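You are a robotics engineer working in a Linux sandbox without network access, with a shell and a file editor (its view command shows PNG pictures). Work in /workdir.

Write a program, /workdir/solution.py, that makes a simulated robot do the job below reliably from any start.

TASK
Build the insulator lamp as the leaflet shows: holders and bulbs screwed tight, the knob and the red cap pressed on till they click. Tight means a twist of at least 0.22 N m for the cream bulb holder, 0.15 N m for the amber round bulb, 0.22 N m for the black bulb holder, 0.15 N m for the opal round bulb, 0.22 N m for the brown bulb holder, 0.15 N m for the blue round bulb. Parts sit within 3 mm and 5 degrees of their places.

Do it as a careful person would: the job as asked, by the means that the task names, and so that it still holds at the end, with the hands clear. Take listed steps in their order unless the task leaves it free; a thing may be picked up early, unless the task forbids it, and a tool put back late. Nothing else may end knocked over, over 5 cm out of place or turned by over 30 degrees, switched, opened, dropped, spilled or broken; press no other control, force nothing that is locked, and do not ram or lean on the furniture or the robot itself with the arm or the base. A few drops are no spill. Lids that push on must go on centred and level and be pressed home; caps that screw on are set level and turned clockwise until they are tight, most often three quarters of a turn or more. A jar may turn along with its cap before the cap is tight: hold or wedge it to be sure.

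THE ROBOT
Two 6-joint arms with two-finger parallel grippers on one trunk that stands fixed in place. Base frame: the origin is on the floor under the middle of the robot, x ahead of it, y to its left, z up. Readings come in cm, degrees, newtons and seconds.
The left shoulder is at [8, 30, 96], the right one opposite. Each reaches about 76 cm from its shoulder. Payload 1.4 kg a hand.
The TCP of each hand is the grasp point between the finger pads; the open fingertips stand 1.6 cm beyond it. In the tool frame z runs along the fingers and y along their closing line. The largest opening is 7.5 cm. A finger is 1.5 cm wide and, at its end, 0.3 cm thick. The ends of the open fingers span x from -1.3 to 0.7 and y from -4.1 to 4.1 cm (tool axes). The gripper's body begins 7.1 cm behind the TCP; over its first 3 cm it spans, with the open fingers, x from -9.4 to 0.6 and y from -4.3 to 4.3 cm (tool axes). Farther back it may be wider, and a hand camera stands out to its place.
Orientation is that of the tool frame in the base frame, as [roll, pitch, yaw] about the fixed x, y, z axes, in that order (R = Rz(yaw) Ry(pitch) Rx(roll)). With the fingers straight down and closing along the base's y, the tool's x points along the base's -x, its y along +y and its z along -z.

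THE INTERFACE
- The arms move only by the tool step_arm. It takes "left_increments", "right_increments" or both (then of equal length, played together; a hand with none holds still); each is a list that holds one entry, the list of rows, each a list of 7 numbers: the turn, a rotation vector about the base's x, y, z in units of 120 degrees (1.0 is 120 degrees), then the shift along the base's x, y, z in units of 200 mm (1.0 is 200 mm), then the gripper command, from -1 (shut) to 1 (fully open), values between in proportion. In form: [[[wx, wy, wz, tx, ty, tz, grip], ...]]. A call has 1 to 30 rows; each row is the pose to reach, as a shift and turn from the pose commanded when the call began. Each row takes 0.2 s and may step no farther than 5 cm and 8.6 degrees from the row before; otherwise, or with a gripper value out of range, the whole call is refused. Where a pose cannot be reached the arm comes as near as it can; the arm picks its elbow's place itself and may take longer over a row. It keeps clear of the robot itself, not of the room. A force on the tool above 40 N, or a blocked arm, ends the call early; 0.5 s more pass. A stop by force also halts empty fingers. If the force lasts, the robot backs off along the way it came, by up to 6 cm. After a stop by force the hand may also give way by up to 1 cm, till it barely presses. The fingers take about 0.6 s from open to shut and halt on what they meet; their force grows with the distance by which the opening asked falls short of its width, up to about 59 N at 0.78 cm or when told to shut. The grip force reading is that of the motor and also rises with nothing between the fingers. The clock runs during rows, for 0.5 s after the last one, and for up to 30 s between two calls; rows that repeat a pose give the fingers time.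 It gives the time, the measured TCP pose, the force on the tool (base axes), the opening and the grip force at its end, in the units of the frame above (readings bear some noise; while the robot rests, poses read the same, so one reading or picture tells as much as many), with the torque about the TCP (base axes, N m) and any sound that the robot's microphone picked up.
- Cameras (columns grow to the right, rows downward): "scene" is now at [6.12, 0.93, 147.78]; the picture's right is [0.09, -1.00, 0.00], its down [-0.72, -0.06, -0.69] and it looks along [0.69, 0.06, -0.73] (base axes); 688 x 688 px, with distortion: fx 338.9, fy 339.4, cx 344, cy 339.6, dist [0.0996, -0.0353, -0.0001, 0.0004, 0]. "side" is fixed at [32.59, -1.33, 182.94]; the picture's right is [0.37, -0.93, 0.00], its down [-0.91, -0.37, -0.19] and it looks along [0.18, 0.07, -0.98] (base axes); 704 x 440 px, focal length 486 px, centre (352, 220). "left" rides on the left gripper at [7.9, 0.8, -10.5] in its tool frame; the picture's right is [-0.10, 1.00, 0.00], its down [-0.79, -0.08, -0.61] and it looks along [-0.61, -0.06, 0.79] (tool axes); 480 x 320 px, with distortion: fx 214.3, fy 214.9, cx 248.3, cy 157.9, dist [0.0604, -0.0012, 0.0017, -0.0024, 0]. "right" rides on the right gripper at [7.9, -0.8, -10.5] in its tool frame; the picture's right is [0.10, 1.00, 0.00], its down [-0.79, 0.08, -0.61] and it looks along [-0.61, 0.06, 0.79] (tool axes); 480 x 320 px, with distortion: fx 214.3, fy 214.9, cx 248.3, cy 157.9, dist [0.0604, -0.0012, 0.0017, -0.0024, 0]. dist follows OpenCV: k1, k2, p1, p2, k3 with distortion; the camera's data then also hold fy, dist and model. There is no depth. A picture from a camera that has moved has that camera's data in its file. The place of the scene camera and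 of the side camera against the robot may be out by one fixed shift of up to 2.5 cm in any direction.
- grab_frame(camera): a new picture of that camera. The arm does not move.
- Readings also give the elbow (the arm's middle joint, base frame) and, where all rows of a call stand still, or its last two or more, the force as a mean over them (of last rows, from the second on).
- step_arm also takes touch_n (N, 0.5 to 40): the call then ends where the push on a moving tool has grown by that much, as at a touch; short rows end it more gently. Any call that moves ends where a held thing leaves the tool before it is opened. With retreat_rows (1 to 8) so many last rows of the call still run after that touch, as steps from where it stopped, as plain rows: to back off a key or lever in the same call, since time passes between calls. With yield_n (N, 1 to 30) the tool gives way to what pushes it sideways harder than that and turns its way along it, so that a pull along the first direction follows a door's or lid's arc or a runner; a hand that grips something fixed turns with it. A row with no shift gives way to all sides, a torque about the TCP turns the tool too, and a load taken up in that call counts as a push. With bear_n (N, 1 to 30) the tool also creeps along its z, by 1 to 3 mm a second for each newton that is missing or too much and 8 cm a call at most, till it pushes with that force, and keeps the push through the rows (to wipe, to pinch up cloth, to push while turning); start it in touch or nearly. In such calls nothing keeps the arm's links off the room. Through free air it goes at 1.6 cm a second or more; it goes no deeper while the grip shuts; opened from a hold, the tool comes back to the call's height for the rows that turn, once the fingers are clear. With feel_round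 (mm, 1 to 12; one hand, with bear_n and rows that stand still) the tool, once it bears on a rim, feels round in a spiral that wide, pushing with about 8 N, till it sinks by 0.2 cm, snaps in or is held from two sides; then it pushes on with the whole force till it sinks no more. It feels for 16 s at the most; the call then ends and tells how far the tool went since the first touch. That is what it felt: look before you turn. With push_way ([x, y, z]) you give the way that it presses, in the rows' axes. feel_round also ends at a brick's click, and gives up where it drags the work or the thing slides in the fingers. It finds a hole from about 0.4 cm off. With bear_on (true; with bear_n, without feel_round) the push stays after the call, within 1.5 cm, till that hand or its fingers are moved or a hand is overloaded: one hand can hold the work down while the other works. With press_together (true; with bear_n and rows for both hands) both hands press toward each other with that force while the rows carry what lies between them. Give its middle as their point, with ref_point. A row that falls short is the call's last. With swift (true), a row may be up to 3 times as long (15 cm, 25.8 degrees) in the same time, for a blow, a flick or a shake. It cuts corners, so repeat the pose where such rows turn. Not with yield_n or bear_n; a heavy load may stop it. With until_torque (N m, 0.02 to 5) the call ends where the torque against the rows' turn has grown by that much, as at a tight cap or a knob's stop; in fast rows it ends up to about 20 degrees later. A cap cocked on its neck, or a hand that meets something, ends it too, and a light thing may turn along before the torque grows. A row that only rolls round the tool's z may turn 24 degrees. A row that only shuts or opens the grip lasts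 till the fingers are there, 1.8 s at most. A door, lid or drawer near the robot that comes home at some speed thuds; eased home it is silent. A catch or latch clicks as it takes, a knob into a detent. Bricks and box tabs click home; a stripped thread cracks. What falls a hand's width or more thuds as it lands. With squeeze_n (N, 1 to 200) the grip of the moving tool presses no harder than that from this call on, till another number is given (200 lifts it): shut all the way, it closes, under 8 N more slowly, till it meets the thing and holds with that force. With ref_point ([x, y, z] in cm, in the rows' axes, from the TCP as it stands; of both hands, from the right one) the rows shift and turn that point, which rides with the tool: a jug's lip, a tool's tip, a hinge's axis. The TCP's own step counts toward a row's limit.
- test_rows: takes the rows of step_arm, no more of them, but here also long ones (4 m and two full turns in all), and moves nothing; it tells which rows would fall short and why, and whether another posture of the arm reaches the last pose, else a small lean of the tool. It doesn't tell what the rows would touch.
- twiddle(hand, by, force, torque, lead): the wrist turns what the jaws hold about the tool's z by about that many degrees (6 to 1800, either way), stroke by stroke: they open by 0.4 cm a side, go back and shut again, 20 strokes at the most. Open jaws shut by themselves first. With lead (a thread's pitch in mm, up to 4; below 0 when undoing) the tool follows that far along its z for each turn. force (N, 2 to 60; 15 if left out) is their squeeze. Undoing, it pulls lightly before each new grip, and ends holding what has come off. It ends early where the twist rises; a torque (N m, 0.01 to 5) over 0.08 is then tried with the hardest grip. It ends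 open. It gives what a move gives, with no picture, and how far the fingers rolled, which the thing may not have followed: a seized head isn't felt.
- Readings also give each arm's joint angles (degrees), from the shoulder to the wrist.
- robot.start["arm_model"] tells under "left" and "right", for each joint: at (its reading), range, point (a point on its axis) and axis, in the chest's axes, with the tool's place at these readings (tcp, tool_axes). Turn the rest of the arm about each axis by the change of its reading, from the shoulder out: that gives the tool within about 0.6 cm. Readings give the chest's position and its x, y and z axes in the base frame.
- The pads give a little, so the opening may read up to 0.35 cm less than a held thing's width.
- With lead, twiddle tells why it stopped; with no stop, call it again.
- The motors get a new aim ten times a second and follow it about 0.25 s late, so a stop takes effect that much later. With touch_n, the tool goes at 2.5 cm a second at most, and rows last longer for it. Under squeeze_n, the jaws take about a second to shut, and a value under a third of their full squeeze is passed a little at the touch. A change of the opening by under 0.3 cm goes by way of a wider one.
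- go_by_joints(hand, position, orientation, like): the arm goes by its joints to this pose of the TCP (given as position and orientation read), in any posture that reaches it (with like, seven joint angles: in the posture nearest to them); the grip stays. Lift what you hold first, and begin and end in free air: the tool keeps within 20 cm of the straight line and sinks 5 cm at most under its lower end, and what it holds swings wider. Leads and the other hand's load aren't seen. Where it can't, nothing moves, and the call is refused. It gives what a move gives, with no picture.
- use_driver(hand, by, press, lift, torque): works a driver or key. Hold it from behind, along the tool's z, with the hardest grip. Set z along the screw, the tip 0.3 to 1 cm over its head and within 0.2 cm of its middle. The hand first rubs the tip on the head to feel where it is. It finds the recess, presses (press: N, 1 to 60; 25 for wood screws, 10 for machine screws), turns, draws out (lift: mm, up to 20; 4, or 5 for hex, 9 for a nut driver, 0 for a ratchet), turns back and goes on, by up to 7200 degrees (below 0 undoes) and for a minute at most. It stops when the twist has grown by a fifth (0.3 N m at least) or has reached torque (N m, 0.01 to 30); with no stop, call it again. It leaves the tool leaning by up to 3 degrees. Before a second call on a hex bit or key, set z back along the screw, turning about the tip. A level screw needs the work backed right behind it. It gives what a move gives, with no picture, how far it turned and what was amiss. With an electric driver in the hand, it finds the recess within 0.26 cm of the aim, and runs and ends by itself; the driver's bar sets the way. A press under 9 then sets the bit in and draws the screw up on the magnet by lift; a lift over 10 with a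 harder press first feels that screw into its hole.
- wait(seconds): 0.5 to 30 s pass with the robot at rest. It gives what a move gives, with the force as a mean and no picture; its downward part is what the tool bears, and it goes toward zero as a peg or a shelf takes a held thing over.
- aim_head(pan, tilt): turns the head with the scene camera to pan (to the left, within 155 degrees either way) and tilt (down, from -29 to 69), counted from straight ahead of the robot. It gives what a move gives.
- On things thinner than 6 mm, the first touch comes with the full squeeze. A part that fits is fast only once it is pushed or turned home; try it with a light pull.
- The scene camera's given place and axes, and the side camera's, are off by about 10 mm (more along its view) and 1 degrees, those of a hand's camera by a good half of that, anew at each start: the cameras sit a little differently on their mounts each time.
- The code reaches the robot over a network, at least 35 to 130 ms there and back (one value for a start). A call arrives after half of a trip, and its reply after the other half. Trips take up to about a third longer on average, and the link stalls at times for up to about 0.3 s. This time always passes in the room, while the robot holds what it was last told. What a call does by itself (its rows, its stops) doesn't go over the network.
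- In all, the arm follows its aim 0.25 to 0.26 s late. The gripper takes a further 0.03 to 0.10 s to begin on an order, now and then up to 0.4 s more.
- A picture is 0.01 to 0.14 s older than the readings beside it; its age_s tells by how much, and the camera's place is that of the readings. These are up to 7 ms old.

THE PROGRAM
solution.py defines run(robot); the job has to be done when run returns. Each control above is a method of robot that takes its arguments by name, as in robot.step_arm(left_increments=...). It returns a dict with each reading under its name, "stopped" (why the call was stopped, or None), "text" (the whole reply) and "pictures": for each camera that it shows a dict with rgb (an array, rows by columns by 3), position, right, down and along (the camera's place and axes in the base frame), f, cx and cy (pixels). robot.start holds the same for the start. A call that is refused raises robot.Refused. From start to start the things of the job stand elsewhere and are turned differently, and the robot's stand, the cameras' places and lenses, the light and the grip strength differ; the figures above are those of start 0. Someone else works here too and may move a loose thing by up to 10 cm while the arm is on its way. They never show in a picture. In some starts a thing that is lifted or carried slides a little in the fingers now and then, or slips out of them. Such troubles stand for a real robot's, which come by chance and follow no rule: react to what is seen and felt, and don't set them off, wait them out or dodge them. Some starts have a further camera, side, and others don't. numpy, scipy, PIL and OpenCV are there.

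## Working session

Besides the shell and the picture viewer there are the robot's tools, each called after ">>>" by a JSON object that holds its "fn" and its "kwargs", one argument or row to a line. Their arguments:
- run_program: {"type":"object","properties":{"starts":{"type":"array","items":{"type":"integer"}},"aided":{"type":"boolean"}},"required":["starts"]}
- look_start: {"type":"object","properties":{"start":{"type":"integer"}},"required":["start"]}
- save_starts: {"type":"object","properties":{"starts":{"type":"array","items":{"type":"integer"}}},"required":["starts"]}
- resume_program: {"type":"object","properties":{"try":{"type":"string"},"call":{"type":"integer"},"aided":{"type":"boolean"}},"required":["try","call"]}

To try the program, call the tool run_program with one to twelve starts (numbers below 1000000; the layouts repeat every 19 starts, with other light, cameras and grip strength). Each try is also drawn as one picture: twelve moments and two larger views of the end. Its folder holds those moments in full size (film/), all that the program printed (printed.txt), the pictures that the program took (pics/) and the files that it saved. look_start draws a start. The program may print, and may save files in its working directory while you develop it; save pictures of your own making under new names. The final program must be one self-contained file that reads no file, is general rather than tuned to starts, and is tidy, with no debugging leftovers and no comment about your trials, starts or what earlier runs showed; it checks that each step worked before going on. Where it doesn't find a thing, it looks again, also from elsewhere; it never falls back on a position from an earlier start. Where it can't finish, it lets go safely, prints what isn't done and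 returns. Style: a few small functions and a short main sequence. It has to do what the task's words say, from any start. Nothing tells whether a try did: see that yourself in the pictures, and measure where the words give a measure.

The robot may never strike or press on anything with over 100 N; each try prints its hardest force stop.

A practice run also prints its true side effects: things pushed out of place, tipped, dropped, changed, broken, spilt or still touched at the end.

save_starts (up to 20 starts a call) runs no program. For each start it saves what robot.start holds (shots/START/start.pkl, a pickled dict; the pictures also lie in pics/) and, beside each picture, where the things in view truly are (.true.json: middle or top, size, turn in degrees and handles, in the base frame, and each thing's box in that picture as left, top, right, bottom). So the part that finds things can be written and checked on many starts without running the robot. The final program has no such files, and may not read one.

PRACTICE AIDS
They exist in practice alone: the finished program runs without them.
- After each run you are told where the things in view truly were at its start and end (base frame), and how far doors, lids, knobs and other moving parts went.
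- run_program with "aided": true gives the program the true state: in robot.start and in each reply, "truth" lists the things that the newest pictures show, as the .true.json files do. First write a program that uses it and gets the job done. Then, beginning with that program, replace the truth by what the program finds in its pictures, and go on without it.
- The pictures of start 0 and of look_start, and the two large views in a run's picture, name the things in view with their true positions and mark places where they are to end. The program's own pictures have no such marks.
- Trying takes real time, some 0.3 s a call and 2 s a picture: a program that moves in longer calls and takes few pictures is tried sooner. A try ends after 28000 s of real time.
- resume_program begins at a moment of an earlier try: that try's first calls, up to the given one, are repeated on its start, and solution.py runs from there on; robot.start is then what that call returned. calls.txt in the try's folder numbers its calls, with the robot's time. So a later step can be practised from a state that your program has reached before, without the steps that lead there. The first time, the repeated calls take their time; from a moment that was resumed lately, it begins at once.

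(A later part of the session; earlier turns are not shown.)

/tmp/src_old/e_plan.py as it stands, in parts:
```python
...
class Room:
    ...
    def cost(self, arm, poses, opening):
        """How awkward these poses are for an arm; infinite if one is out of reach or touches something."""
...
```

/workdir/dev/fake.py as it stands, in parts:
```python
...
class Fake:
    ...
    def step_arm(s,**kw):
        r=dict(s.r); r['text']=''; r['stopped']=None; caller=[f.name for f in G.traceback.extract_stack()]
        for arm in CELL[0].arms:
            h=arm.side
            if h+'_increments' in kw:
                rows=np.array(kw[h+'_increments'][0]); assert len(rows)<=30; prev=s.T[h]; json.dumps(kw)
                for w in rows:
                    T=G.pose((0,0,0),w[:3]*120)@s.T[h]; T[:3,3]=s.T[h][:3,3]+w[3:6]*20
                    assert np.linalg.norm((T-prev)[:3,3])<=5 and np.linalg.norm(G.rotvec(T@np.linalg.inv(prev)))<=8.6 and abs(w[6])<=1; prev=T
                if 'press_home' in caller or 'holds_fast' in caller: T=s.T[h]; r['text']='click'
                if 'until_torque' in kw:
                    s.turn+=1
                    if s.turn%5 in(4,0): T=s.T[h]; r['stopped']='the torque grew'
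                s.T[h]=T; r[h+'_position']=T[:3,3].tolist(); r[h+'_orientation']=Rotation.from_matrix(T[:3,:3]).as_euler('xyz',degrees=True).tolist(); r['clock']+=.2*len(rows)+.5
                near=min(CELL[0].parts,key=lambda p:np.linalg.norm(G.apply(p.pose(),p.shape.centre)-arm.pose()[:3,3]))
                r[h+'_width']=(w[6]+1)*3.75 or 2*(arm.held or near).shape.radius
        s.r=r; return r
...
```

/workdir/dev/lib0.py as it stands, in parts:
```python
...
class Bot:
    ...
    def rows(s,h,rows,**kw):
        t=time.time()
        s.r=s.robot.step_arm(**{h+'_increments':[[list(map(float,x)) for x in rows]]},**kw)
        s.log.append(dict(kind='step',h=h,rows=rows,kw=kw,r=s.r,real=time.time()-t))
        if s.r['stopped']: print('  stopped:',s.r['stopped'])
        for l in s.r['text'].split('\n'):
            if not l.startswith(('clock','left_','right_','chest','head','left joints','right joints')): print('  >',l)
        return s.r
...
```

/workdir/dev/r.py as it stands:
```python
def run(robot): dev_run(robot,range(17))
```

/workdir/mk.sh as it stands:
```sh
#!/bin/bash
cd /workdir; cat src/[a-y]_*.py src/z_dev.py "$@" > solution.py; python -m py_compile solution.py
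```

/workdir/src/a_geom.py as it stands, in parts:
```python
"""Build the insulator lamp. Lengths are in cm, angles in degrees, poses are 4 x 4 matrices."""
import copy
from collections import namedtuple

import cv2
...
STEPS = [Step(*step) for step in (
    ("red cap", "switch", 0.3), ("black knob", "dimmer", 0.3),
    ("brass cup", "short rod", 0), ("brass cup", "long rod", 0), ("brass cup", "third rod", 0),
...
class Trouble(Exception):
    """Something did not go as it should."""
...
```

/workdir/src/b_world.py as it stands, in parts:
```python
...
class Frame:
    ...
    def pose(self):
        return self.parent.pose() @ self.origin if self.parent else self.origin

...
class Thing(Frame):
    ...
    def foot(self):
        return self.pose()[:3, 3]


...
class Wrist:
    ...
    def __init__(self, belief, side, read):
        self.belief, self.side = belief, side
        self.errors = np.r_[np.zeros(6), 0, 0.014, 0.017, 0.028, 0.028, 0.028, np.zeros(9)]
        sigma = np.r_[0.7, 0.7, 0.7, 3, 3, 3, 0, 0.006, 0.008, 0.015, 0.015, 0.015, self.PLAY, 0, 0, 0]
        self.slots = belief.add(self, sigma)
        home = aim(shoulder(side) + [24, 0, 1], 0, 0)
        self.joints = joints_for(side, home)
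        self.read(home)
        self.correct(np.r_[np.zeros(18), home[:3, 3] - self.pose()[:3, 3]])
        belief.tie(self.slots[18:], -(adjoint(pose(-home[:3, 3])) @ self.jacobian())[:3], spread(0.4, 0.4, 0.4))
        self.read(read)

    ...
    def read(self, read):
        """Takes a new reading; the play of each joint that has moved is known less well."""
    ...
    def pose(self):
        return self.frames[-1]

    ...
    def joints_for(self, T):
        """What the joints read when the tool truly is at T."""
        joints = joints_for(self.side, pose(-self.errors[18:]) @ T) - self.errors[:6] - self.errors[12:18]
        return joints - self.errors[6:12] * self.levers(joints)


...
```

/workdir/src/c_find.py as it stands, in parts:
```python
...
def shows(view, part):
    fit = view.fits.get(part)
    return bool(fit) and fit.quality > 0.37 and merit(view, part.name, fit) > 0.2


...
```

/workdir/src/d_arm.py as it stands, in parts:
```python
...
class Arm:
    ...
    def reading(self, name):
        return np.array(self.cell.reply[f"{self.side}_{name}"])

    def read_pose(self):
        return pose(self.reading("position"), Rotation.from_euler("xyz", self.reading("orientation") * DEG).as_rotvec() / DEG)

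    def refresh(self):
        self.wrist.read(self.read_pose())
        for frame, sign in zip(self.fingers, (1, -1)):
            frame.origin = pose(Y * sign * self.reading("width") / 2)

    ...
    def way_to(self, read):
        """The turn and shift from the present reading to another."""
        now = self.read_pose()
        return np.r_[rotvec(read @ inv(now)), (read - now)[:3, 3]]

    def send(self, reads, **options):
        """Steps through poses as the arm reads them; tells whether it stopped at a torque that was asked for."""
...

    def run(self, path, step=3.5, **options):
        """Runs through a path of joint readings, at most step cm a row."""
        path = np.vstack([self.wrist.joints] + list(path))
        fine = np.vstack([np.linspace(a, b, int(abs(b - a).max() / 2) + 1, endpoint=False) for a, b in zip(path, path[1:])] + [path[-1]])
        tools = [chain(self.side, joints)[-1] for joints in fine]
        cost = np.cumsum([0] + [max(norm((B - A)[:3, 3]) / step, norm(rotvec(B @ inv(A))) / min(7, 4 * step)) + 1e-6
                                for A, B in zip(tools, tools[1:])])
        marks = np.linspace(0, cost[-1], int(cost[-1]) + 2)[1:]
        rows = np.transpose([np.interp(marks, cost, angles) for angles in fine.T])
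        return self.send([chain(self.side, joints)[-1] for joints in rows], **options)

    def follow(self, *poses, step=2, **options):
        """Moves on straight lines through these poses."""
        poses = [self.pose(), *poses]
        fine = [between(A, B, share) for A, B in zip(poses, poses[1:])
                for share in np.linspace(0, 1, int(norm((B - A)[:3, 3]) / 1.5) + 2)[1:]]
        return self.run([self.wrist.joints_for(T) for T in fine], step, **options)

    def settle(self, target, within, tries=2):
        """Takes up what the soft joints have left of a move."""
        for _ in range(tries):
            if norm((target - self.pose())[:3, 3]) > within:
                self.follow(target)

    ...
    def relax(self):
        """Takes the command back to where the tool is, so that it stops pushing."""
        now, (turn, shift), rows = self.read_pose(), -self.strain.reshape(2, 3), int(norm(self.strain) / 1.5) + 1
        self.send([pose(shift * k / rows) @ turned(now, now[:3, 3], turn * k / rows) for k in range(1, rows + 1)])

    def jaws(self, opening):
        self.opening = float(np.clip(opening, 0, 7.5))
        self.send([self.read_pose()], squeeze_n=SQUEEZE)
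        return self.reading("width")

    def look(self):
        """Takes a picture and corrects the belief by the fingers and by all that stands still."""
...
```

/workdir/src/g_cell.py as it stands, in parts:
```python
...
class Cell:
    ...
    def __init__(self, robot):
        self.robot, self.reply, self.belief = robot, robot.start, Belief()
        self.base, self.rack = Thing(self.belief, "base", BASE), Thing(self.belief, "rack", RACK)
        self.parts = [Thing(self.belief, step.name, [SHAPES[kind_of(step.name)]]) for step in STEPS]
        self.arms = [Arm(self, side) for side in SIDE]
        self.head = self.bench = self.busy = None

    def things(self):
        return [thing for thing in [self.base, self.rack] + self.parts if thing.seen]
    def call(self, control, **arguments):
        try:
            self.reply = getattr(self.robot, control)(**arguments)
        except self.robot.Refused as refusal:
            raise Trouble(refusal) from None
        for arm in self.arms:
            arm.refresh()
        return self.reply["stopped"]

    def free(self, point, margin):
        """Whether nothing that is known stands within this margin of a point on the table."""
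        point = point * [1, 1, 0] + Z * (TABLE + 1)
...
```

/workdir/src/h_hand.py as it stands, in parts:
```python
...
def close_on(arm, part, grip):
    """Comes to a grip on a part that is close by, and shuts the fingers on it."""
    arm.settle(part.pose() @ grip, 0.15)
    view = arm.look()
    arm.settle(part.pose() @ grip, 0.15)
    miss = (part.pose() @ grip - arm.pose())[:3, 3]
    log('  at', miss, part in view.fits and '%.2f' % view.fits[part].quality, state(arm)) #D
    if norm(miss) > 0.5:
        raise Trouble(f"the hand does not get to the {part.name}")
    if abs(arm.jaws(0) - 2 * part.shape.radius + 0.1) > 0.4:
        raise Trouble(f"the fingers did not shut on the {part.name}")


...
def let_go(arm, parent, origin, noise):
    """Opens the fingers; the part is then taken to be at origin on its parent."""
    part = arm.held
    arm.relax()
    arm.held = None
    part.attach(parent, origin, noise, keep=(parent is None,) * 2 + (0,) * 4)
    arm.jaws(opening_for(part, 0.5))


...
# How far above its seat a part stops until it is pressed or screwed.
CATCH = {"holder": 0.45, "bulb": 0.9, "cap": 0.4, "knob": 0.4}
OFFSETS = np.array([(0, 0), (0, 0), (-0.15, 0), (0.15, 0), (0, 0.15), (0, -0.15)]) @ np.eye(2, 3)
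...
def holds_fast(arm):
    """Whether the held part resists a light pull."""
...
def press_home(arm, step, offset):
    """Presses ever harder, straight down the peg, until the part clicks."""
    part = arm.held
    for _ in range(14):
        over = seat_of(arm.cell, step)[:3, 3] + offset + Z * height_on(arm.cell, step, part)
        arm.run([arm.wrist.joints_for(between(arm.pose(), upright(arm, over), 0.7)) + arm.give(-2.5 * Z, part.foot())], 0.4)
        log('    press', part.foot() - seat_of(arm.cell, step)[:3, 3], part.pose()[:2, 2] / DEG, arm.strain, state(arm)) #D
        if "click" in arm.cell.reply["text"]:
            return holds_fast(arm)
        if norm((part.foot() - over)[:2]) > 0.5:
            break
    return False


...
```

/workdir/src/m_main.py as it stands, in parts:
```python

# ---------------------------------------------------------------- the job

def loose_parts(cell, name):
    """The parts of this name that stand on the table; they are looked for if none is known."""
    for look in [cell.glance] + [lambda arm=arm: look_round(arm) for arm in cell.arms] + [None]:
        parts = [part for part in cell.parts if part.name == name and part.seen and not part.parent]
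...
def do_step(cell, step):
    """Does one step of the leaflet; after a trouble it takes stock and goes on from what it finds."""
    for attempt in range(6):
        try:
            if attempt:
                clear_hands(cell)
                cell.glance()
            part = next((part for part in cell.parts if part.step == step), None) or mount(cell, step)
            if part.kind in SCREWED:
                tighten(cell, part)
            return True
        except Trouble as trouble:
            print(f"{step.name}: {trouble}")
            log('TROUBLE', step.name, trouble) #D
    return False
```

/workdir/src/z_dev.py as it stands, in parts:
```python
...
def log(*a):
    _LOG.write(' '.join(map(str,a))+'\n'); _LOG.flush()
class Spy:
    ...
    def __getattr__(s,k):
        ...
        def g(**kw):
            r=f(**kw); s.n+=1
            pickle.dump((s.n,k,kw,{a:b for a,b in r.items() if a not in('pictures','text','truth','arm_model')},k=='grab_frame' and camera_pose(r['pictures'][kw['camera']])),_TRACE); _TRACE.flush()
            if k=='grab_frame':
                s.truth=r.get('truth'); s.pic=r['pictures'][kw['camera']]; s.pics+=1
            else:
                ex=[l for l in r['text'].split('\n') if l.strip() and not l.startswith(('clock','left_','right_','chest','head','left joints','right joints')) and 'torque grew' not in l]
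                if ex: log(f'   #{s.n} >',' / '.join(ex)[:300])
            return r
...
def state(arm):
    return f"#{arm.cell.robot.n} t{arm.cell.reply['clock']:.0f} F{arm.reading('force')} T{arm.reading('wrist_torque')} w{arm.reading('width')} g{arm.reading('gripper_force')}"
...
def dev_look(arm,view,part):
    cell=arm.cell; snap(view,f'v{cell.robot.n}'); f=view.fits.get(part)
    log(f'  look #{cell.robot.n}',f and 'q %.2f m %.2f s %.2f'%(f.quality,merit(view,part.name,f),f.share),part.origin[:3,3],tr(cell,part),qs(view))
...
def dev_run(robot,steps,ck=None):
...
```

```bash
cd /workdir && python - <<'E'
import re
def sub(path,a,b,n=1):
    s=open(path).read(); assert s.count(a)>=1,(path,a); open(path,'w').write(s.replace(a,b) if n==0 else s.replace(a,b,n))
sub('src/a_geom.py','("red cap", "switch", 0.3), ("black knob", "dimmer", 0.3)','("red cap", "switch", 0.05), ("black knob", "dimmer", 0.15)')
# latest reading
sub('src/d_arm.py','''        self.wrist.read(self.read_pose())
        for frame''','''        self.wrist.read(self.read_pose())
        for frame''')
sub('src/b_world.py','''        self.joints = joints
        kept''','''        self.joints, self.reading = joints, read
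        kept''')
sub('src/d_arm.py','''        now = self.read_pose()
        return np.r_''','''        now = self.wrist.reading
        return np.r_''')
sub('src/d_arm.py','now, (turn, shift), rows = self.read_pose(),','now, (turn, shift), rows = self.wrist.reading,')
sub('src/d_arm.py','self.send([self.read_pose()], squeeze_n','self.send([self.wrist.reading], squeeze_n')
sub('src/d_arm.py','''    def run(self, path, step=3.5, **options):
        """Runs through a path of joint readings, at most step cm a row."""''','''    def run(self, path, step=3.5, rest=0, **options):
        """Runs through a path of joint readings, at most step cm a row, and rests there for some rows."""''')
sub('src/d_arm.py','''        marks = np.linspace(0, cost[-1], int(cost[-1]) + 2)[1:]''','''        marks = np.r_[np.linspace(0, cost[-1], int(cost[-1]) + 2)[1:], [cost[-1]] * rest]''')
sub('src/d_arm.py','''for T in fine], step, **options)''','''for T in fine], step, rest=1)''')
sub('src/d_arm.py','def follow(self, *poses, step=2, **options):','def follow(self, *poses, step=2):')
sub('src/d_arm.py','        return self.run([self.wrist.joints_for(T) for T in fine]','        self.run([self.wrist.joints_for(T) for T in fine]')
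sub('src/g_cell.py','''        self.head = self.bench = self.busy = None
''','''        self.head = self.bench = self.busy = None
        self.clicked = False
''')
sub('src/g_cell.py','''        for arm in self.arms:
            arm.refresh()
''','''        for arm in self.arms:
            arm.refresh()
        sounds = re.findall("snap|click|pop", str(self.reply.get("heard")))
        if sounds:
            self.clicked = sounds[-1] != "pop"
''')
sub('src/a_geom.py','import copy\n','import copy\nimport re\n')
sub('src/h_hand.py','''    part = arm.held
    for _ in range(14):
        over''','''    part, arm.cell.clicked = arm.held, False
    for _ in range(9):
        over''')
sub('src/h_hand.py','''        if "click" in arm.cell.reply["text"]:
            return holds_fast(arm)
        if norm((part.foot() - over)[:2]) > 0.5:
            break
    return False
''','''        if arm.cell.clicked or norm((part.foot() - over)[:2]) > 0.5 or norm(arm.reading("force")) > 27:
            break
    arm.strain *= 0.85
    arm.relax()
    return arm.cell.clicked
''')
sub('src/h_hand.py','"cap": 0.4, "knob": 0.4}','"cap": 0.3, "knob": 0.4}')
sub('src/h_hand.py','''    view = arm.look()
    arm.settle(part.pose() @ grip, 0.15)
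    miss''','''    view = arm.look()
    if not shows(view, part):
        dev_look(arm, view, part) #D
        raise Trouble(f"the {part.name} is not between the fingers")
    arm.settle(part.pose() @ grip, 0.15)
    miss''')
sub('src/h_hand.py','''    arm.strain *= 0.85
    arm.relax()
    return''','''    arm.strain *= 0.85
    arm.relax()
    arm.strain[:] = 0
    log('    relaxed', state(arm)) #D
    return''')
sub('src/z_dev.py',"l.startswith(('clock',","l.startswith(('stops so far','clock',")
sub('src/m_main.py','for attempt in range(6):','for attempt in range(ATTEMPTS):')
sub('src/m_main.py','''# ---------------------------------------------------------------- the job
''','''# ---------------------------------------------------------------- the job

ATTEMPTS = 6

''')
sub('dev/fake.py',"r['text']='click'","r['heard']='snap'")
open('dev/r.py','w').write('ATTEMPTS=3\ndef run(robot): dev_run(robot,range(17))\n')
E
./mk.sh dev/r.py && timeout 300 python dev/fake.py 21 | tail -5; tail -3 /tmp/fk/dbg.txt
```

```text
real 55.80251717567444
  look #663 q 0.80 m 0.80 s 0.90 [  1.46 -10.24  14.52]  ob80 bb80 bh80 bh80 gi80 wi80 sc80 ab80 wi80 cs80 ch80 bk80 bc80 bc80 rc80 bi80 bb80 bc80 n19
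CHECKPOINT end call 663 clock 777.4000000000024
END 784.5000000000024 real 56
```

>>> {"fn": "run_program", "kwargs": {
  "starts": [21,22,23,25],
  "aided": true
}}

```text
start 21: the program ran to its end; ended at 258 s after 234 calls; force stops 0; side effects: il cup is still touched; picture: runs/013_start21/film.png
truly, at the start (base frame, cm): oak lamp base middle [56.2, 10.9, 81.5], turned -94.0 degrees; brass cup middle [61.3, 32.7, 74.6], turned -15.0 degrees; brown insulator middle [37.2, 42.6, 75.8], turned -173.0 degrees; brass cup middle [40.9, 20.0, 74.6], turned 71.0 degrees; white insulator middle [53.3, 46.5, 75.8], turned -121.0 degrees; steel collar middle [30.9, -5.6, 74.7], turned 142.0 degrees; green insulator middle [35.0, 27.4, 75.8], turned -112.0 degrees; brass cup middle [39.4, 12.6, 74.6], turned 12.0 degrees; copper sleeve middle [41.1, 26.5, 75.4], turned -37.0 degrees; white insulator middle [50.1, 35.7, 75.8], turned 174.0 degrees; cream bulb holder middle [41.2, -21.0, 76.5], turned -88.0 degrees; amber round bulb middle [34.0, -25.0, 77.8], turned 27.0 degrees; black bulb holder middle [38.5, -5.6, 76.5], turned -7.0 degrees; opal round bulb middle [45.6, -11.5, 77.8], turned 148.0 degrees; brown bulb holder middle [51.2, -37.3, 76.5], turned -121.0 degrees; blue round bulb middle [67.4, -11.7, 77.8], turned 153.0 degrees
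truly, at the end (base frame, cm): oak lamp base middle [56.2, 10.9, 81.5], turned -94.0 degrees; brass cup middle [58.3, 20.9, 78.8], turned -24.0 degrees; brown insulator middle [37.2, 42.6, 75.8], turned -173.0 degrees; brass cup middle [40.9, 20.0, 74.6], turned 71.0 degrees; white insulator middle [53.3, 46.5, 75.8], turned -121.0 degrees; steel collar middle [30.9, -5.6, 74.7], turned 142.0 degrees; green insulator middle [35.0, 27.4, 75.8], turned -112.0 degrees; brass cup middle [58.4, 11.2, 93.1], turned 4.0 degrees; copper sleeve middle [41.1, 26.5, 75.4], turned -37.0 degrees; white insulator middle [50.1, 35.7, 75.8], turned 174.0 degrees; cream bulb holder middle [41.2, -21.0, 76.5], turned -88.0 degrees; amber round bulb middle [34.0, -25.0, 77.8], turned 27.0 degrees; black bulb holder middle [38.5, -5.6, 76.5], turned -7.0 degrees; opal round bulb middle [45.6, -11.5, 77.8], turned 148.0 degrees; brown bulb holder middle [51.2, -37.3, 76.5], turned -121.0 degrees; blue round bulb middle [67.4, -11.7, 77.8], turned 153.0 degrees
brass cup: there is no place to stand the brass cup
brass cup: there is no place to stand the brass cup
brass cup: there is no place to stand the brass cup
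FAILED 3
CRASH

start 22: the program ran to its end; ended at 1674 s after 1195 calls; force stops 0; side effects: none; picture: runs/013_start22/film.png
truly, at the start (base frame, cm): oak lamp base middle [48.0, 10.0, 81.5], turned -90.0 degrees; brass cup middle [36.7, 41.0, 74.6], turned -57.0 degrees; brown insulator middle [44.7, 50.0, 75.8], turned 163.0 degrees; brass cup middle [57.6, 39.5, 74.6], turned 5.0 degrees; white insulator middle [46.7, 32.7, 75.8], turned 121.0 degrees; steel collar middle [59.2, 10.9, 74.7], turned 36.0 degrees; green insulator middle [32.1, 13.6, 75.8], turned 8.0 degrees; brass cup middle [37.1, 31.0, 74.6], turned -118.0 degrees; copper sleeve middle [37.7, 11.5, 75.4], turned 170.0 degrees; white insulator middle [57.0, 30.1, 75.8], turned -67.0 degrees; cream bulb holder middle [31.1, 6.4, 76.5], turned -146.0 degrees; amber round bulb middle [31.7, -25.1, 77.8], turned -35.0 degrees; black bulb holder middle [40.5, -21.9, 76.5], turned 111.0 degrees; opal round bulb middle [58.6, -32.6, 77.8], turned -133.0 degrees; brown bulb holder middle [31.3, -33.5, 76.5], turned 3.0 degrees; blue round bulb middle [32.6, -2.8, 77.8], turned -32.0 degrees
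truly, at the end (base frame, cm): oak lamp base middle [48.0, 10.0, 81.5], turned -90.0 degrees; brass cup middle [49.4, 10.0, 78.8], turned -145.0 degrees; brown insulator middle [49.4, 20.2, 81.2], turned 123.0 degrees; brass cup middle [49.3, -0.2, 78.8], turned 39.0 degrees; white insulator middle [49.4, 10.0, 81.2], turned 92.0 degrees; steel collar middle [49.3, 10.0, 83.7], turned 92.0 degrees; green insulator middle [49.4, 10.0, 86.2], turned 34.0 degrees; brass cup middle [49.4, 20.1, 78.8], turned -134.0 degrees; copper sleeve middle [49.4, -0.2, 80.8], turned 160.0 degrees; white insulator middle [49.3, -0.1, 84.0], turned -116.0 degrees; cream bulb holder middle [49.4, 20.2, 85.5], turned -123.0 degrees; amber round bulb middle [49.4, 20.2, 89.0], turned -146.0 degrees; black bulb holder middle [49.4, 10.0, 90.5], turned 118.0 degrees; opal round bulb middle [49.4, 10.0, 94.0], turned 92.0 degrees; brown bulb holder middle [49.4, -0.2, 88.3], turned -48.0 degrees; blue round bulb middle [49.4, -0.2, 91.8], turned 155.0 degrees
brass cup: the brass cup is not between the fingers

start 23: the program ran to its end; ended at 2568 s after 2053 calls; force stops 0; side effects: none; picture: runs/013_start23/film.png
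truly, at the start (base frame, cm): oak lamp base middle [47.7, 11.5, 81.5], turned -97.0 degrees; brass cup middle [48.6, 49.0, 74.6], turned 128.0 degrees; brown insulator middle [61.6, 32.5, 75.8], turned 75.0 degrees; brass cup middle [33.8, 35.5, 74.6], turned -173.0 degrees; white insulator middle [29.2, 46.2, 75.8], turned -98.0 degrees; steel collar middle [34.4, 26.5, 74.7], turned 98.0 degrees; green insulator middle [46.1, 34.2, 75.8], turned 162.0 degrees; brass cup middle [29.8, 9.6, 74.6], turned -69.0 degrees; copper sleeve middle [40.3, 34.7, 75.4], turned -168.0 degrees; white insulator middle [36.5, 43.0, 75.8], turned -89.0 degrees; cream bulb holder middle [34.9, -14.3, 76.5], turned 91.0 degrees; amber round bulb middle [56.3, -28.3, 77.8], turned -88.0 degrees; black bulb holder middle [35.3, -32.4, 76.5], turned -18.0 degrees; opal round bulb middle [29.6, -7.8, 77.8], turned 93.0 degrees; brown bulb holder middle [62.3, -5.1, 76.5], turned 72.0 degrees; blue round bulb middle [28.4, 0.2, 77.8], turned -10.0 degrees
truly, at the end (base frame, cm): oak lamp base middle [47.7, 11.5, 81.5], turned -97.0 degrees; brass cup middle [50.3, 21.3, 78.8], turned 91.0 degrees; brown insulator middle [50.4, 21.4, 81.2], turned 60.0 degrees; brass cup middle [47.8, 1.1, 78.8], turned 107.0 degrees; white insulator middle [47.8, 1.1, 84.0], turned 142.0 degrees; steel collar middle [49.1, 11.2, 83.7], turned 81.0 degrees; green insulator middle [49.1, 11.2, 86.2], turned 133.0 degrees; brass cup middle [49.1, 11.2, 78.8], turned -28.0 degrees; copper sleeve middle [47.8, 1.1, 80.8], turned 128.0 degrees; white insulator middle [49.2, 11.2, 81.2], turned -95.0 degrees; cream bulb holder middle [50.4, 21.4, 85.5], turned 94.0 degrees; amber round bulb middle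 [50.4, 21.4, 89.0], turned 135.0 degrees; black bulb holder middle [49.1, 11.3, 90.5], turned -38.0 degrees; opal round bulb middle [49.1, 11.3, 94.0], turned -31.0 degrees; brown bulb holder middle [47.8, 1.2, 88.3], turned 59.0 degrees; blue round bulb middle [47.8, 1.2, 91.8], turned 155.0 degrees
black knob: the black knob is not where it was
black knob: the black knob is not between the fingers
white insulator: the white insulator is not where it was
white insulator: the white insulator does not go on
white insulator: the white insulator does not go on

start 25: the program ran to its end; ended at 359 s after 290 calls; force stops 0; side effects: none; picture: runs/013_start25/film.png
truly, at the start (base frame, cm): oak lamp base middle [67.6, 10.9, 81.5], turned -105.0 degrees; brass cup middle [51.4, 13.8, 74.6], turned -37.0 degrees; brown insulator middle [42.8, 23.3, 75.8], turned -126.0 degrees; brass cup middle [65.6, 33.5, 74.6], turned 1.0 degrees; white insulator middle [48.7, 39.0, 75.8], turned -1.0 degrees; steel collar middle [42.6, 32.4, 74.7], turned 88.0 degrees; green insulator middle [55.6, 37.6, 75.8], turned -19.0 degrees; brass cup middle [57.1, 48.0, 74.6], turned 76.0 degrees; copper sleeve middle [44.4, 11.8, 75.4], turned -12.0 degrees; white insulator middle [74.7, 46.5, 75.8], turned 55.0 degrees; cream bulb holder middle [46.3, -33.1, 76.5], turned 22.0 degrees; amber round bulb middle [44.3, -8.7, 77.8], turned -70.0 degrees; black bulb holder middle [41.5, 3.5, 76.5], turned 149.0 degrees; opal round bulb middle [53.4, -21.8, 77.8], turned 152.0 degrees; brown bulb holder middle [44.7, -23.2, 76.5], turned 143.0 degrees; blue round bulb middle [49.0, 5.5, 77.8], turned 30.0 degrees
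truly, at the end (base frame, cm): oak lamp base middle [67.6, 10.9, 81.5], turned -105.0 degrees; brass cup middle [51.4, 13.8, 74.6], turned -37.0 degrees; brown insulator middle [42.8, 23.3, 75.8], turned -126.0 degrees; brass cup middle [65.6, 33.5, 74.6], turned 1.0 degrees; white insulator middle [48.7, 39.0, 75.8], turned -1.0 degrees; steel collar middle [42.6, 32.4, 74.7], turned 88.0 degrees; green insulator middle [55.6, 37.6, 75.8], turned -19.0 degrees; brass cup middle [57.1, 48.0, 74.6], turned 76.0 degrees; copper sleeve middle [44.4, 11.8, 75.4], turned -12.0 degrees; white insulator middle [74.7, 46.5, 75.8], turned 55.0 degrees; cream bulb holder middle [46.3, -33.1, 76.5], turned 22.0 degrees; amber round bulb middle [45.3, -8.4, 75.9], turned -28.0 degrees; black bulb holder middle [40.8, 4.1, 76.5], turned 147.0 degrees; opal round bulb middle [53.4, -21.8, 77.8], turned 152.0 degrees; brown bulb holder middle [44.7, -23.2, 76.5], turned 143.0 degrees; blue round bulb middle [49.0, 5.5, 77.8], turned 30.0 degrees
black knob: the black knob is not where it was
black knob: the black knob is not between the fingers
black knob: the black knob is not between the fingers
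FAILED 1
```

```bash
cd /workdir; grep -E "======|END|TROUBLE" runs/013_start22/dbg.txt | cut -c1-120; sed -n '/====== 1 /,$p' runs/013_start21/dbg.txt | cut -c1-200 | head -150
```

```text
====== 0 Step(name='red cap', peg='switch', seat=0.05) real 66
====== 1 Step(name='black knob', peg='dimmer', seat=0.15) real 109
====== 2 Step(name='brass cup', peg='short rod', seat=0) real 299
====== 3 Step(name='brass cup', peg='long rod', seat=0) real 335
TROUBLE brass cup the brass cup is not between the fingers
====== 4 Step(name='brass cup', peg='third rod', seat=0) real 398
====== 5 Step(name='brown insulator', peg='short rod', seat=1.2) real 440
====== 6 Step(name='white insulator', peg='long rod', seat=1.2) real 504
====== 7 Step(name='copper sleeve', peg='third rod', seat=1.2) real 569
====== 8 Step(name='steel collar', peg='long rod', seat=4.8) real 613
====== 9 Step(name='white insulator', peg='third rod', seat=4.0) real 664
====== 10 Step(name='green insulator', peg='long rod', seat=6.2) real 804
====== 11 Step(name='cream holder', peg='short rod', seat=4.8) real 851
====== 12 Step(name='black holder', peg='long rod', seat=9.8) real 1248
====== 13 Step(name='brown holder', peg='third rod', seat=7.6) real 1642
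====== 14 Step(name='amber bulb', peg='short rod', seat=7.0) real 2159
====== 15 Step(name='opal bulb', peg='long rod', seat=12.0) real 2431
====== 16 Step(name='blue bulb', peg='third rod', seat=9.8) real 2679
END 1673.5 real 2956
====== 1 Step(name='black knob', peg='dimmer', seat=0.15) real 114
CHECKPOINT 1 call 62 clock 88.5
PICK black knob left [36.51 35.41 74.  ] cost 0.95 tilt 30 yaw 0
  look #64 q 0.92 m 0.85 s 1.00 [36.47 35.36 74.  ]  rc87 bb52 n12
  at [ 0.05  0.08 -0.01] 0.96 #67 t95 F[0.  0.3 0.3] T[ 0.05 -0.01  0.01] w4.09 g0.0
  held #70 q 0.90/0.93 moved [-0.05  0.    0.06] [ 0.03 -0.08] axis [0.43 0.51]  rc85 bb57 n12
FIT Step(name='black knob', peg='dimmer', seat=0.15) [0. 0.] cost 1.61 tilt 30 yaw -29
  held #72 q 0.93/0.92 moved [-0.05  0.    0.02] [-0.01  0.32] axis [-0.54 -0.01]  bb73 rc88 n6
  held #74 q 0.89/0.91 moved [-0.03  0.    0.01] [0.08 0.1 ] axis [-0.33 -0.15]  bb66 rc86 n5
  held #76 q 0.90/0.91 moved [-0.02  0.    0.01] [0.05 0.05] axis [ 0.25 -0.47]  bb64 rc97 n5
  lined up [-0.05 -0.02 -0.03] #78 t106 F[-0.6  0.2 -0.2] T[-0.03 -0.02  0.02] w2.42 g53.0
    sink 1.00 [0.14 0.01 1.36] [ 1.6 -1.6  0.3]
    sink 0.30 [ 0.12 -0.04  1.11] [-3.   0.5  7. ]
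  held #83 q 0.90/0.91 moved [-0.02  0.    0.01] [-0.01  0.13] axis [ 0.59 -0.1 ]  bb66 rc90 n5
FIT Step(name='black knob', peg='dimmer', seat=0.15) [0. 0.] cost 1.75 tilt 30 yaw -30
  held #85 q 0.91/0.92 moved [-0.01  0.    0.  ] [0.04 0.17] axis [0.05 0.13]  bb68 rc90 n6
  held #87 q 0.92/0.92 moved [-0.01  0.    0.  ] [0.02 0.19] axis [-0.48  0.32]  bb66 rc92 n6
  held #89 q 0.89/0.89 moved [-0.01  0.    0.01] [ 0.04 -0.03] axis [-0.08  0.05]  bb64 rc90 n5
  lined up [ 0.05 -0.   -0.18] #92 t118 F[-1.5  0.3 -0.3] T[-0.01  0.02 -0.04] w2.42 g52.9
    sink 1.00 [ 0.09 -0.03  1.2 ] [-0.9  0.4 -0.5]
    sink 0.30 [ 0.12 -0.03  1.16] [-1.3  0.7  6.8]
  held #97 q 0.84/0.86 moved [-0.01  0.    0.  ] [ 0.   -0.15] axis [ 0.97 -0.42]  bb65 rc94 n5
FIT Step(name='black knob', peg='dimmer', seat=0.15) [-0.15  0.  ] cost 1.80 tilt 31 yaw -30
  held #99 q 0.94/0.94 moved [-0.01  0.    0.  ] [0.02 0.19] axis [-0.35  0.21]  bb72 rc89 n6
  held #101 q 0.94/0.92 moved [-0.01  0.    0.  ] [0.06 0.06] axis [-0.38  0.28]  bb67 rc86 n6
  held #103 q 0.87/0.87 moved [-0. -0. -0.] [-0.01  0.02] axis [ 0.13 -0.13]  bb63 rc87 n5
  lined up [ 0.01 -0.03 -0.05] #106 t129 F[-0.1  0.7 -0.5] T[-0.01 -0.03  0.04] w2.42 g53.0
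    sink 1.00 [ 0.05 -0.04  1.26] [ 0.5 -0.7  0. ]
    sink 0.30 [-0.04  0.01  0.24] [-0.4  0.3  0.9]
   #109 > heard: snap
    press [-0.22  0.07  0.07] [ 0.29 -0.25] [ 0.42  1.33 -0.13 -0.61  0.31 -1.18] #109 t132 F[-1.5  0.7  4.6] T[-0.05  0.16  0.04] w2.42 g52.3
    relaxed #110 t134 F[-2.7  1.8 -0.7] T[-0.17  0.22 -0.05] w2.42 g52.9
  look #114 q 0.89 m 0.85 s 1.00 [-3.8  -5.21  4.52]  bk89 bb79 rc88 n6
====== 2 Step(name='brass cup', peg='short rod', seat=0) real 183
CHECKPOINT 2 call 114 clock 136.6
PICK brass cup left [61.18 32.96 74.  ] cost 1.24 tilt 25 yaw -2
  look #116 q 0.65 m 0.59 s 1.00 [61.24 33.17 74.  ] err[-0.06  0.47  0.  ] tilt 0 z 74.0 base err[-0.26  0.1 ] bb71 n2
  at [0.08 0.11 0.2 ] 0.64 #122 t149 F[-3.2 -0.1  1.3] T[-0.02 -0.01  0.  ] w6.04 g0.0
  held #125 q 0.70/0.70 moved [-0.06 -0.01 -0.02] [ 0.   -1.54] axis [-0.45 -0.  ] err[-0.1   0.4   0.09] tilt 1 z 79.0 base err[-0.26  0.1 ] bb67 n1
FIT Step(name='brass cup', peg='short rod', seat=0) [0. 0.] cost 1.99 tilt 23 yaw -10
  held #127 q 0.74/0.75 moved [-0.01 -0.    0.01] [ 0.06 -0.1 ] axis [0.13 0.3 ] err[-0.14  0.14 -0.09] tilt 2 z 86.4 base err[-0.28  0.09] rc98 bb73 bk91 n4
  held #129 q 0.76/0.76 moved [-0.01 -0.    0.  ] [-0.    0.03] axis [-0.   -0.08] err[-0.11  0.12 -0.07] tilt 2 z 85.2 base err[-0.31  0.12] rc98 bb73 bk87 n4
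  held #131 q 0.76/0.76 moved [-0.01 -0.    0.  ] [-0.01  0.03] axis [-0.19  0.02] err[-0.13  0.21  0.01] tilt 2 z 84.7 base err[-0.33  0.13] rc98 bb72 bk91 n4
  lined up [-0.05 -0.02  0.1 ] #132 t158 F[-3.2  0.3 -1. ] T[-0.02 -0.03 -0.01] w4.34 g52.9
    sink 5.65 [ 0.12 -0.04  6.08] [ 0.3  0.1 -0.3]
    sink 5.25 [0.02 0.01 5.4 ] [ 0.7  1.1 -0.3]
    sink 4.80 [0.03 0.02 4.73] [ 0.  -0.2 -0.7]
    sink 0.60 [ 0.04 -0.04  0.77] [0.  0.1 0.5]
    sink -0.10 [ 0.11  0.03 -0.01] [-0.5 -0.3  1.1]
  look #141 q 0.60 m 0.55 s 0.78 [ 1.49 10.23  4.18] err[-0.25  0.25 -0.02] tilt 0 z 78.2 base err[-0.33  0.15] bc60 rc97 bb69 bk87 n5
====== 3 Step(name='brass cup', peg='long rod', seat=0) real 223
CHECKPOINT 3 call 141 clock 166.9
PICK brass cup right [39.19 12.77 74.  ] cost 1.39 tilt 50 yaw 49
  look #144 q 0.69 m 0.55 s 1.00 [39.2  12.78 74.  ] err[-0.2   0.18  0.  ] tilt 0 z 74.0 base err[-0.36  0.15] rc65 bk66 bb70 bc77 n11
  at [-0.1   0.05  0.05] 0.63 #147 t183 F[ 1.4  1.3 -0.5] T[0.   0.06 0.03] w6.01 g0.0
  held #150 q 0.58/0.61 moved [-0.14 -0.   -0.14] [-0.14  3.5 ] axis [3.31 4.21] err[-0.29  0.08 -0.  ] tilt 2 z 78.7 base err[-0.4   0.12] rc64 bk65 bb77 n9
FIT Step(name='brass cup', peg='long rod', seat=0) [0. 0.] cost 1.22 tilt 54 yaw 36
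  held #152 q 0.54/0.61 moved [-0.05 -0.   -0.  ] [-0.12  0.39] axis [-0.71 -0.99] err[-0.38 -0.21 -0.08] tilt 5 z 92.2 base err[-0.33 -0.06] bc87 bb75 n3
  held #154 q 0.60/0.62 moved [-0.02 -0.   -0.01] [-0.12  0.1 ] axis [0.64 0.55] err[-0.33 -0.22 -0.08] tilt 3 z 89.7 base err[-0.32 -0.07] bc66 bb76 n4
  held #156 q 0.59/0.63 moved [-0.02 -0.   -0.01] [-0.07  0.14] axis [0.06 0.15] err[-0.39 -0.21 -0.05] tilt 4 z 89.3 base err[-0.32 -0.08] bc64 bb76 n4
  lined up [-0.05 -0.04  0.02] #158 t194 F[-0.9 -0.8 -0.8] T[ 0.    0.01 -0.01] w4.46 g52.6
    sink 10.65 [ 0.12  0.07 10.72] [1.  1.2 0.6]
    sink 10.25 [ 0.08  0.1  10.65] [-1.5 -0.1  0. ]
    sink 9.80 [ 0.13  0.12 10.62] [-1.4 -0.5  1.4]
  held #164 q 0.58/0.66 moved [-0.01 -0.   -0.  ] [-0.09  0.12] axis [-0.26 -0.22] err[-0.42 -0.23 -0.14] tilt 5 z 89.9 base err[-0.31 -0.08] bc55 bb78 n4
FIT Step(name='brass cup', peg='long rod', seat=0) [0. 0.] cost 1.21 tilt 55 yaw 36
  held #166 q 0.57/0.61 moved [-0.02 -0.   -0.  ] [-0.03  0.17] axis [0.03 0.02] err[-0.42 -0.31 -0.02] tilt 5 z 91.1 base err[-0.26 -0.12] bc78 bb77 n4
  held #168 q 0.56/0.64 moved [-0.02 -0.   -0.  ] [-0.06  0.13] axis [-0.03  0.08] err[-0.43 -0.24 -0.14] tilt 5 z 90.6 base err[-0.24 -0.08] bc58 bb77 n4
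  held #170 q 0.59/0.64 moved [-0.01 -0.   -0.  ] [-0.06  0.11] axis [-0.46 -0.14] err[-0.42 -0.21 -0.08] tilt 5 z 90.0 base err[-0.22 -0.05] bc57 bb78 n4
  lined up [-0.   -0.03 -0.26] #171 t205 F[ 0.6 -0.5 -0.3] T[-0.01 -0.02 -0.02] w4.46 g53.6
    sink 10.65 [ 0.01  0.02 10.78] [0.7 0.1 0.1]
    sink 10.25 [ 0.08  0.1  10.69] [ 0.2 -0.2  0.4]
    sink 9.80 [ 0.43  0.29 10.66] [-0.5  0.3  1.8]
  held #177 q 0.58/0.63 moved [-0.01 -0.   -0.  ] [-0.06  0.12] axis [-0.26 -0.46] err[-0.43 -0.3  -0.14] tilt 6 z 89.8 base err[-0.22 -0.04] bc58 bb77 n4
FIT Step(name='brass cup', peg='long rod', seat=0) [-0.15  0.  ] cost 1.20 tilt 55 yaw 36
  held #179 q 0.57/0.62 moved [-0.01 -0.   -0.  ] [-0.05  0.1 ] axis [-0.07 -0.09] err[-0.48 -0.29 -0.04] tilt 5 z 90.9 base err[-0.24 -0.04] bc76 bb76 n4
  held #181 q 0.59/0.61 moved [-0.  0. -0.] [-0.03  0.11] axis [0.21 0.21] err[-0.51 -0.23 -0.08] tilt 5 z 90.1 base err[-0.22 -0.01] bc61 bb77 n4
  held #183 q 0.60/0.64 moved [-0. -0. -0.] [-0.04  0.05] axis [-0.13  0.02] err[-0.47 -0.14 -0.07] tilt 5 z 89.7 base err[-0.23  0.  ] bc61 bb79 n4
  lined up [-0.04 -0.01  0.18] #184 t215 F[-0.4  0.1  0.8] T[0.02 0.04 0.03] w4.46 g53.1
    sink 10.65 [ 0.16 -0.16 10.88] [-1.6 -2.3 -0.5]
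    sink 10.25 [ 0.03  0.13 10.65] [-0.4 -1.5 -0.2]
    sink 9.80 [ 0.27  0.29 10.65] [0.3 0.4 1.6]
  held #190 q 0.57/0.58 moved [-0.01 -0.   -0.  ] [-0.02  0.1 ] axis [-0.73 -0.7 ] err[-0.43 -0.19 -0.11] tilt 6 z 89.7 base err[-0.23  0.01] bc63 bb78 n4
FIT Step(name='brass cup', peg='long rod', seat=0) [0.15 0.  ] cost 1.20 tilt 56 yaw 36
  held #192 q 0.59/0.62 moved [-0.01 -0.   -0.  ] [0.   0.11] axis [-0.17 -0.27] err[-0.46 -0.27 -0.1 ] tilt 6 z 91.8 base err[-0.23 -0.04] bb76 n2
  held #194 q 0.58/0.63 moved [-0.01  0.   -0.01] [0.02 0.14] axis [ 0.1  -0.25] err[-0.4  -0.26 -0.06] tilt 6 z 90.4 base err[-0.22 -0.05] bc70 bb76 n4
  held #196 q 0.62/0.63 moved [-0.    0.   -0.01] [-0.03  0.12] axis [-0.35 -0.03] err[-0.49 -0.27 -0.12] tilt 6 z 89.6 base err[-0.21 -0.03] bc61 bb79 n4
  lined up [-0.02 -0.01 -0.24] #198 t227 F[ 0.   0.1 -0.7] T[-0.02  0.    0.  ] w4.46 g52.7
    sink 10.65 [ 0.06  0.   10.84] [-0.4  0.7 -1.1]
    sink 10.25 [ 0.21  0.16 10.72] [0.1 0.3 1. ]
    sink 9.80 [ 0.31  0.27 10.68] [-0.4 -0.2  1.4]
  held #204 q 0.60/0.61 moved [-0.  0. -0.] [0.01 0.16] axis [-0.23 -0.32] err[-0.48 -0.25 -0.14] tilt 6 z 89.6 base err[-0.2  -0.03] bc64 bb77 n4
FIT Step(name='brass cup', peg='long rod', seat=0) [0.   0.15] cost 1.14 tilt 56 yaw 36
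  held #206 q 0.62/0.62 moved [-0.01 -0.   -0.  ] [-0.    0.04] axis [0.3  0.13] err[-0.47 -0.3  -0.07] tilt 6 z 91.2 base err[-0.22 -0.05] bc79 bb76 n3
  held #208 q 0.58/0.65 moved [-0.  0. -0.] [0.05 0.14] axis [-0.13 -0.12] err[-0.49 -0.15 -0.07] tilt 6 z 90.3 base err[-0.24 -0.01] bc72 bb77 n4
  held #210 q 0.61/0.63 moved [-0.01 -0.   -0.  ] [0.02 0.13] axis [-0.26 -0.31] err[-0.48 -0.2  -0.15] tilt 7 z 89.7 base err[-0.22  0.02] bc61 bb78 n4
  lined up [-0.03  0.01  0.26] #211 t237 F[-0.9 -0.5 -0.4] T[ 0.04 -0.02 -0.02] w4.46 g53.0
    sink 10.65 [ 0.02  0.04 10.74] [-0.7 -0.4 -0.6]
    sink 10.25 [ 0.15  0.13 10.67] [ 0.1 -1.   1.6]
    sink 9.80 [ 0.24  0.19 10.65] [ 0.9 -0.2  1.8]
  held #217 q 0.64/0.64 moved [-0.  0. -0.] [0.03 0.14] axis [0.1  0.06] err[-0.47 -0.21 -0.06] tilt 6 z 89.7 base err[-0.21  0.02] bc67 bb77 n4
FIT Step(name='brass cup', peg='long rod', seat=0) [ 0.   -0.15] cost 1.08 tilt 56 yaw 36
  held #219 q 0.64/0.64 moved [-0.  0. -0.] [0.02 0.07] axis [0.3  0.15] err[-0.48 -0.27 -0.13] tilt 6 z 90.9 base err[-0.2  -0.03] bc77 bb75 n3
  held #221 q 0.62/0.63 moved [-0.01 -0.   -0.  ] [0.   0.03] axis [-0.09 -0.13] err[-0.41 -0.32 -0.11] tilt 7 z 90.3 base err[-0.19 -0.03] bc73 bb76 n4
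  held #223 q 0.65/0.65 moved [-0.  0. -0.] [0.04 0.08] axis [-0.33 -0.4 ] err[-0.38 -0.33 -0.13] tilt 7 z 89.6 base err[-0.18 -0.03] bc61 bb75 n4
  lined up [ 0.04 -0.05  0.09] #225 t248 F[-0.6  0.3 -1.2] T[ 0.05 -0.01  0.02] w4.46 g52.9
    sink 10.65 [ 0.04 -0.01 10.75] [ 0.2  0.8 -0.7]
    sink 10.25 [ 0.2   0.09 10.66] [0.4 0.4 0.4]
    sink 9.80 [ 0.34  0.27 10.66] [ 0.2 -0.4  1.7]
  held #231 q 0.64/0.64 moved [-0.01 -0.   -0.  ] [0.03 0.06] axis [-0.44 -0.45] err[-0.48 -0.27 -0.17] tilt 7 z 89.5 base err[-0.18 -0.02] bc62 bb78 n4
TROUBLE brass cup there is no place to stand the brass cup
TROUBLE brass cup there is no place to stand the brass cup
TROUBLE brass cup there is no place to stand the brass cup
FAILED 3
CHECKPOINT end call 233 clock 256.5
Traceback (most recent call last):
  File "solution.py", line 1556, in dev_run
    checkpoint(cell,'end'); clear_hands(cell); snap(cell.glance(),'end'); log('END',cell.reply['clock'],'real %.0f'%(time.time()-t0))
                            ~~~~~~~~~~~^^^^^^
  File "solution.py", line 1469, in clear_hands
    set_down(arm)
    ~~~~~~~~^^^^^
  File "solution.py", line 1280, in set_down
    raise Trouble(f"there is no place to stand the {part.name}")
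<run_path>.Trouble: there is no place to stand the brass cup
```

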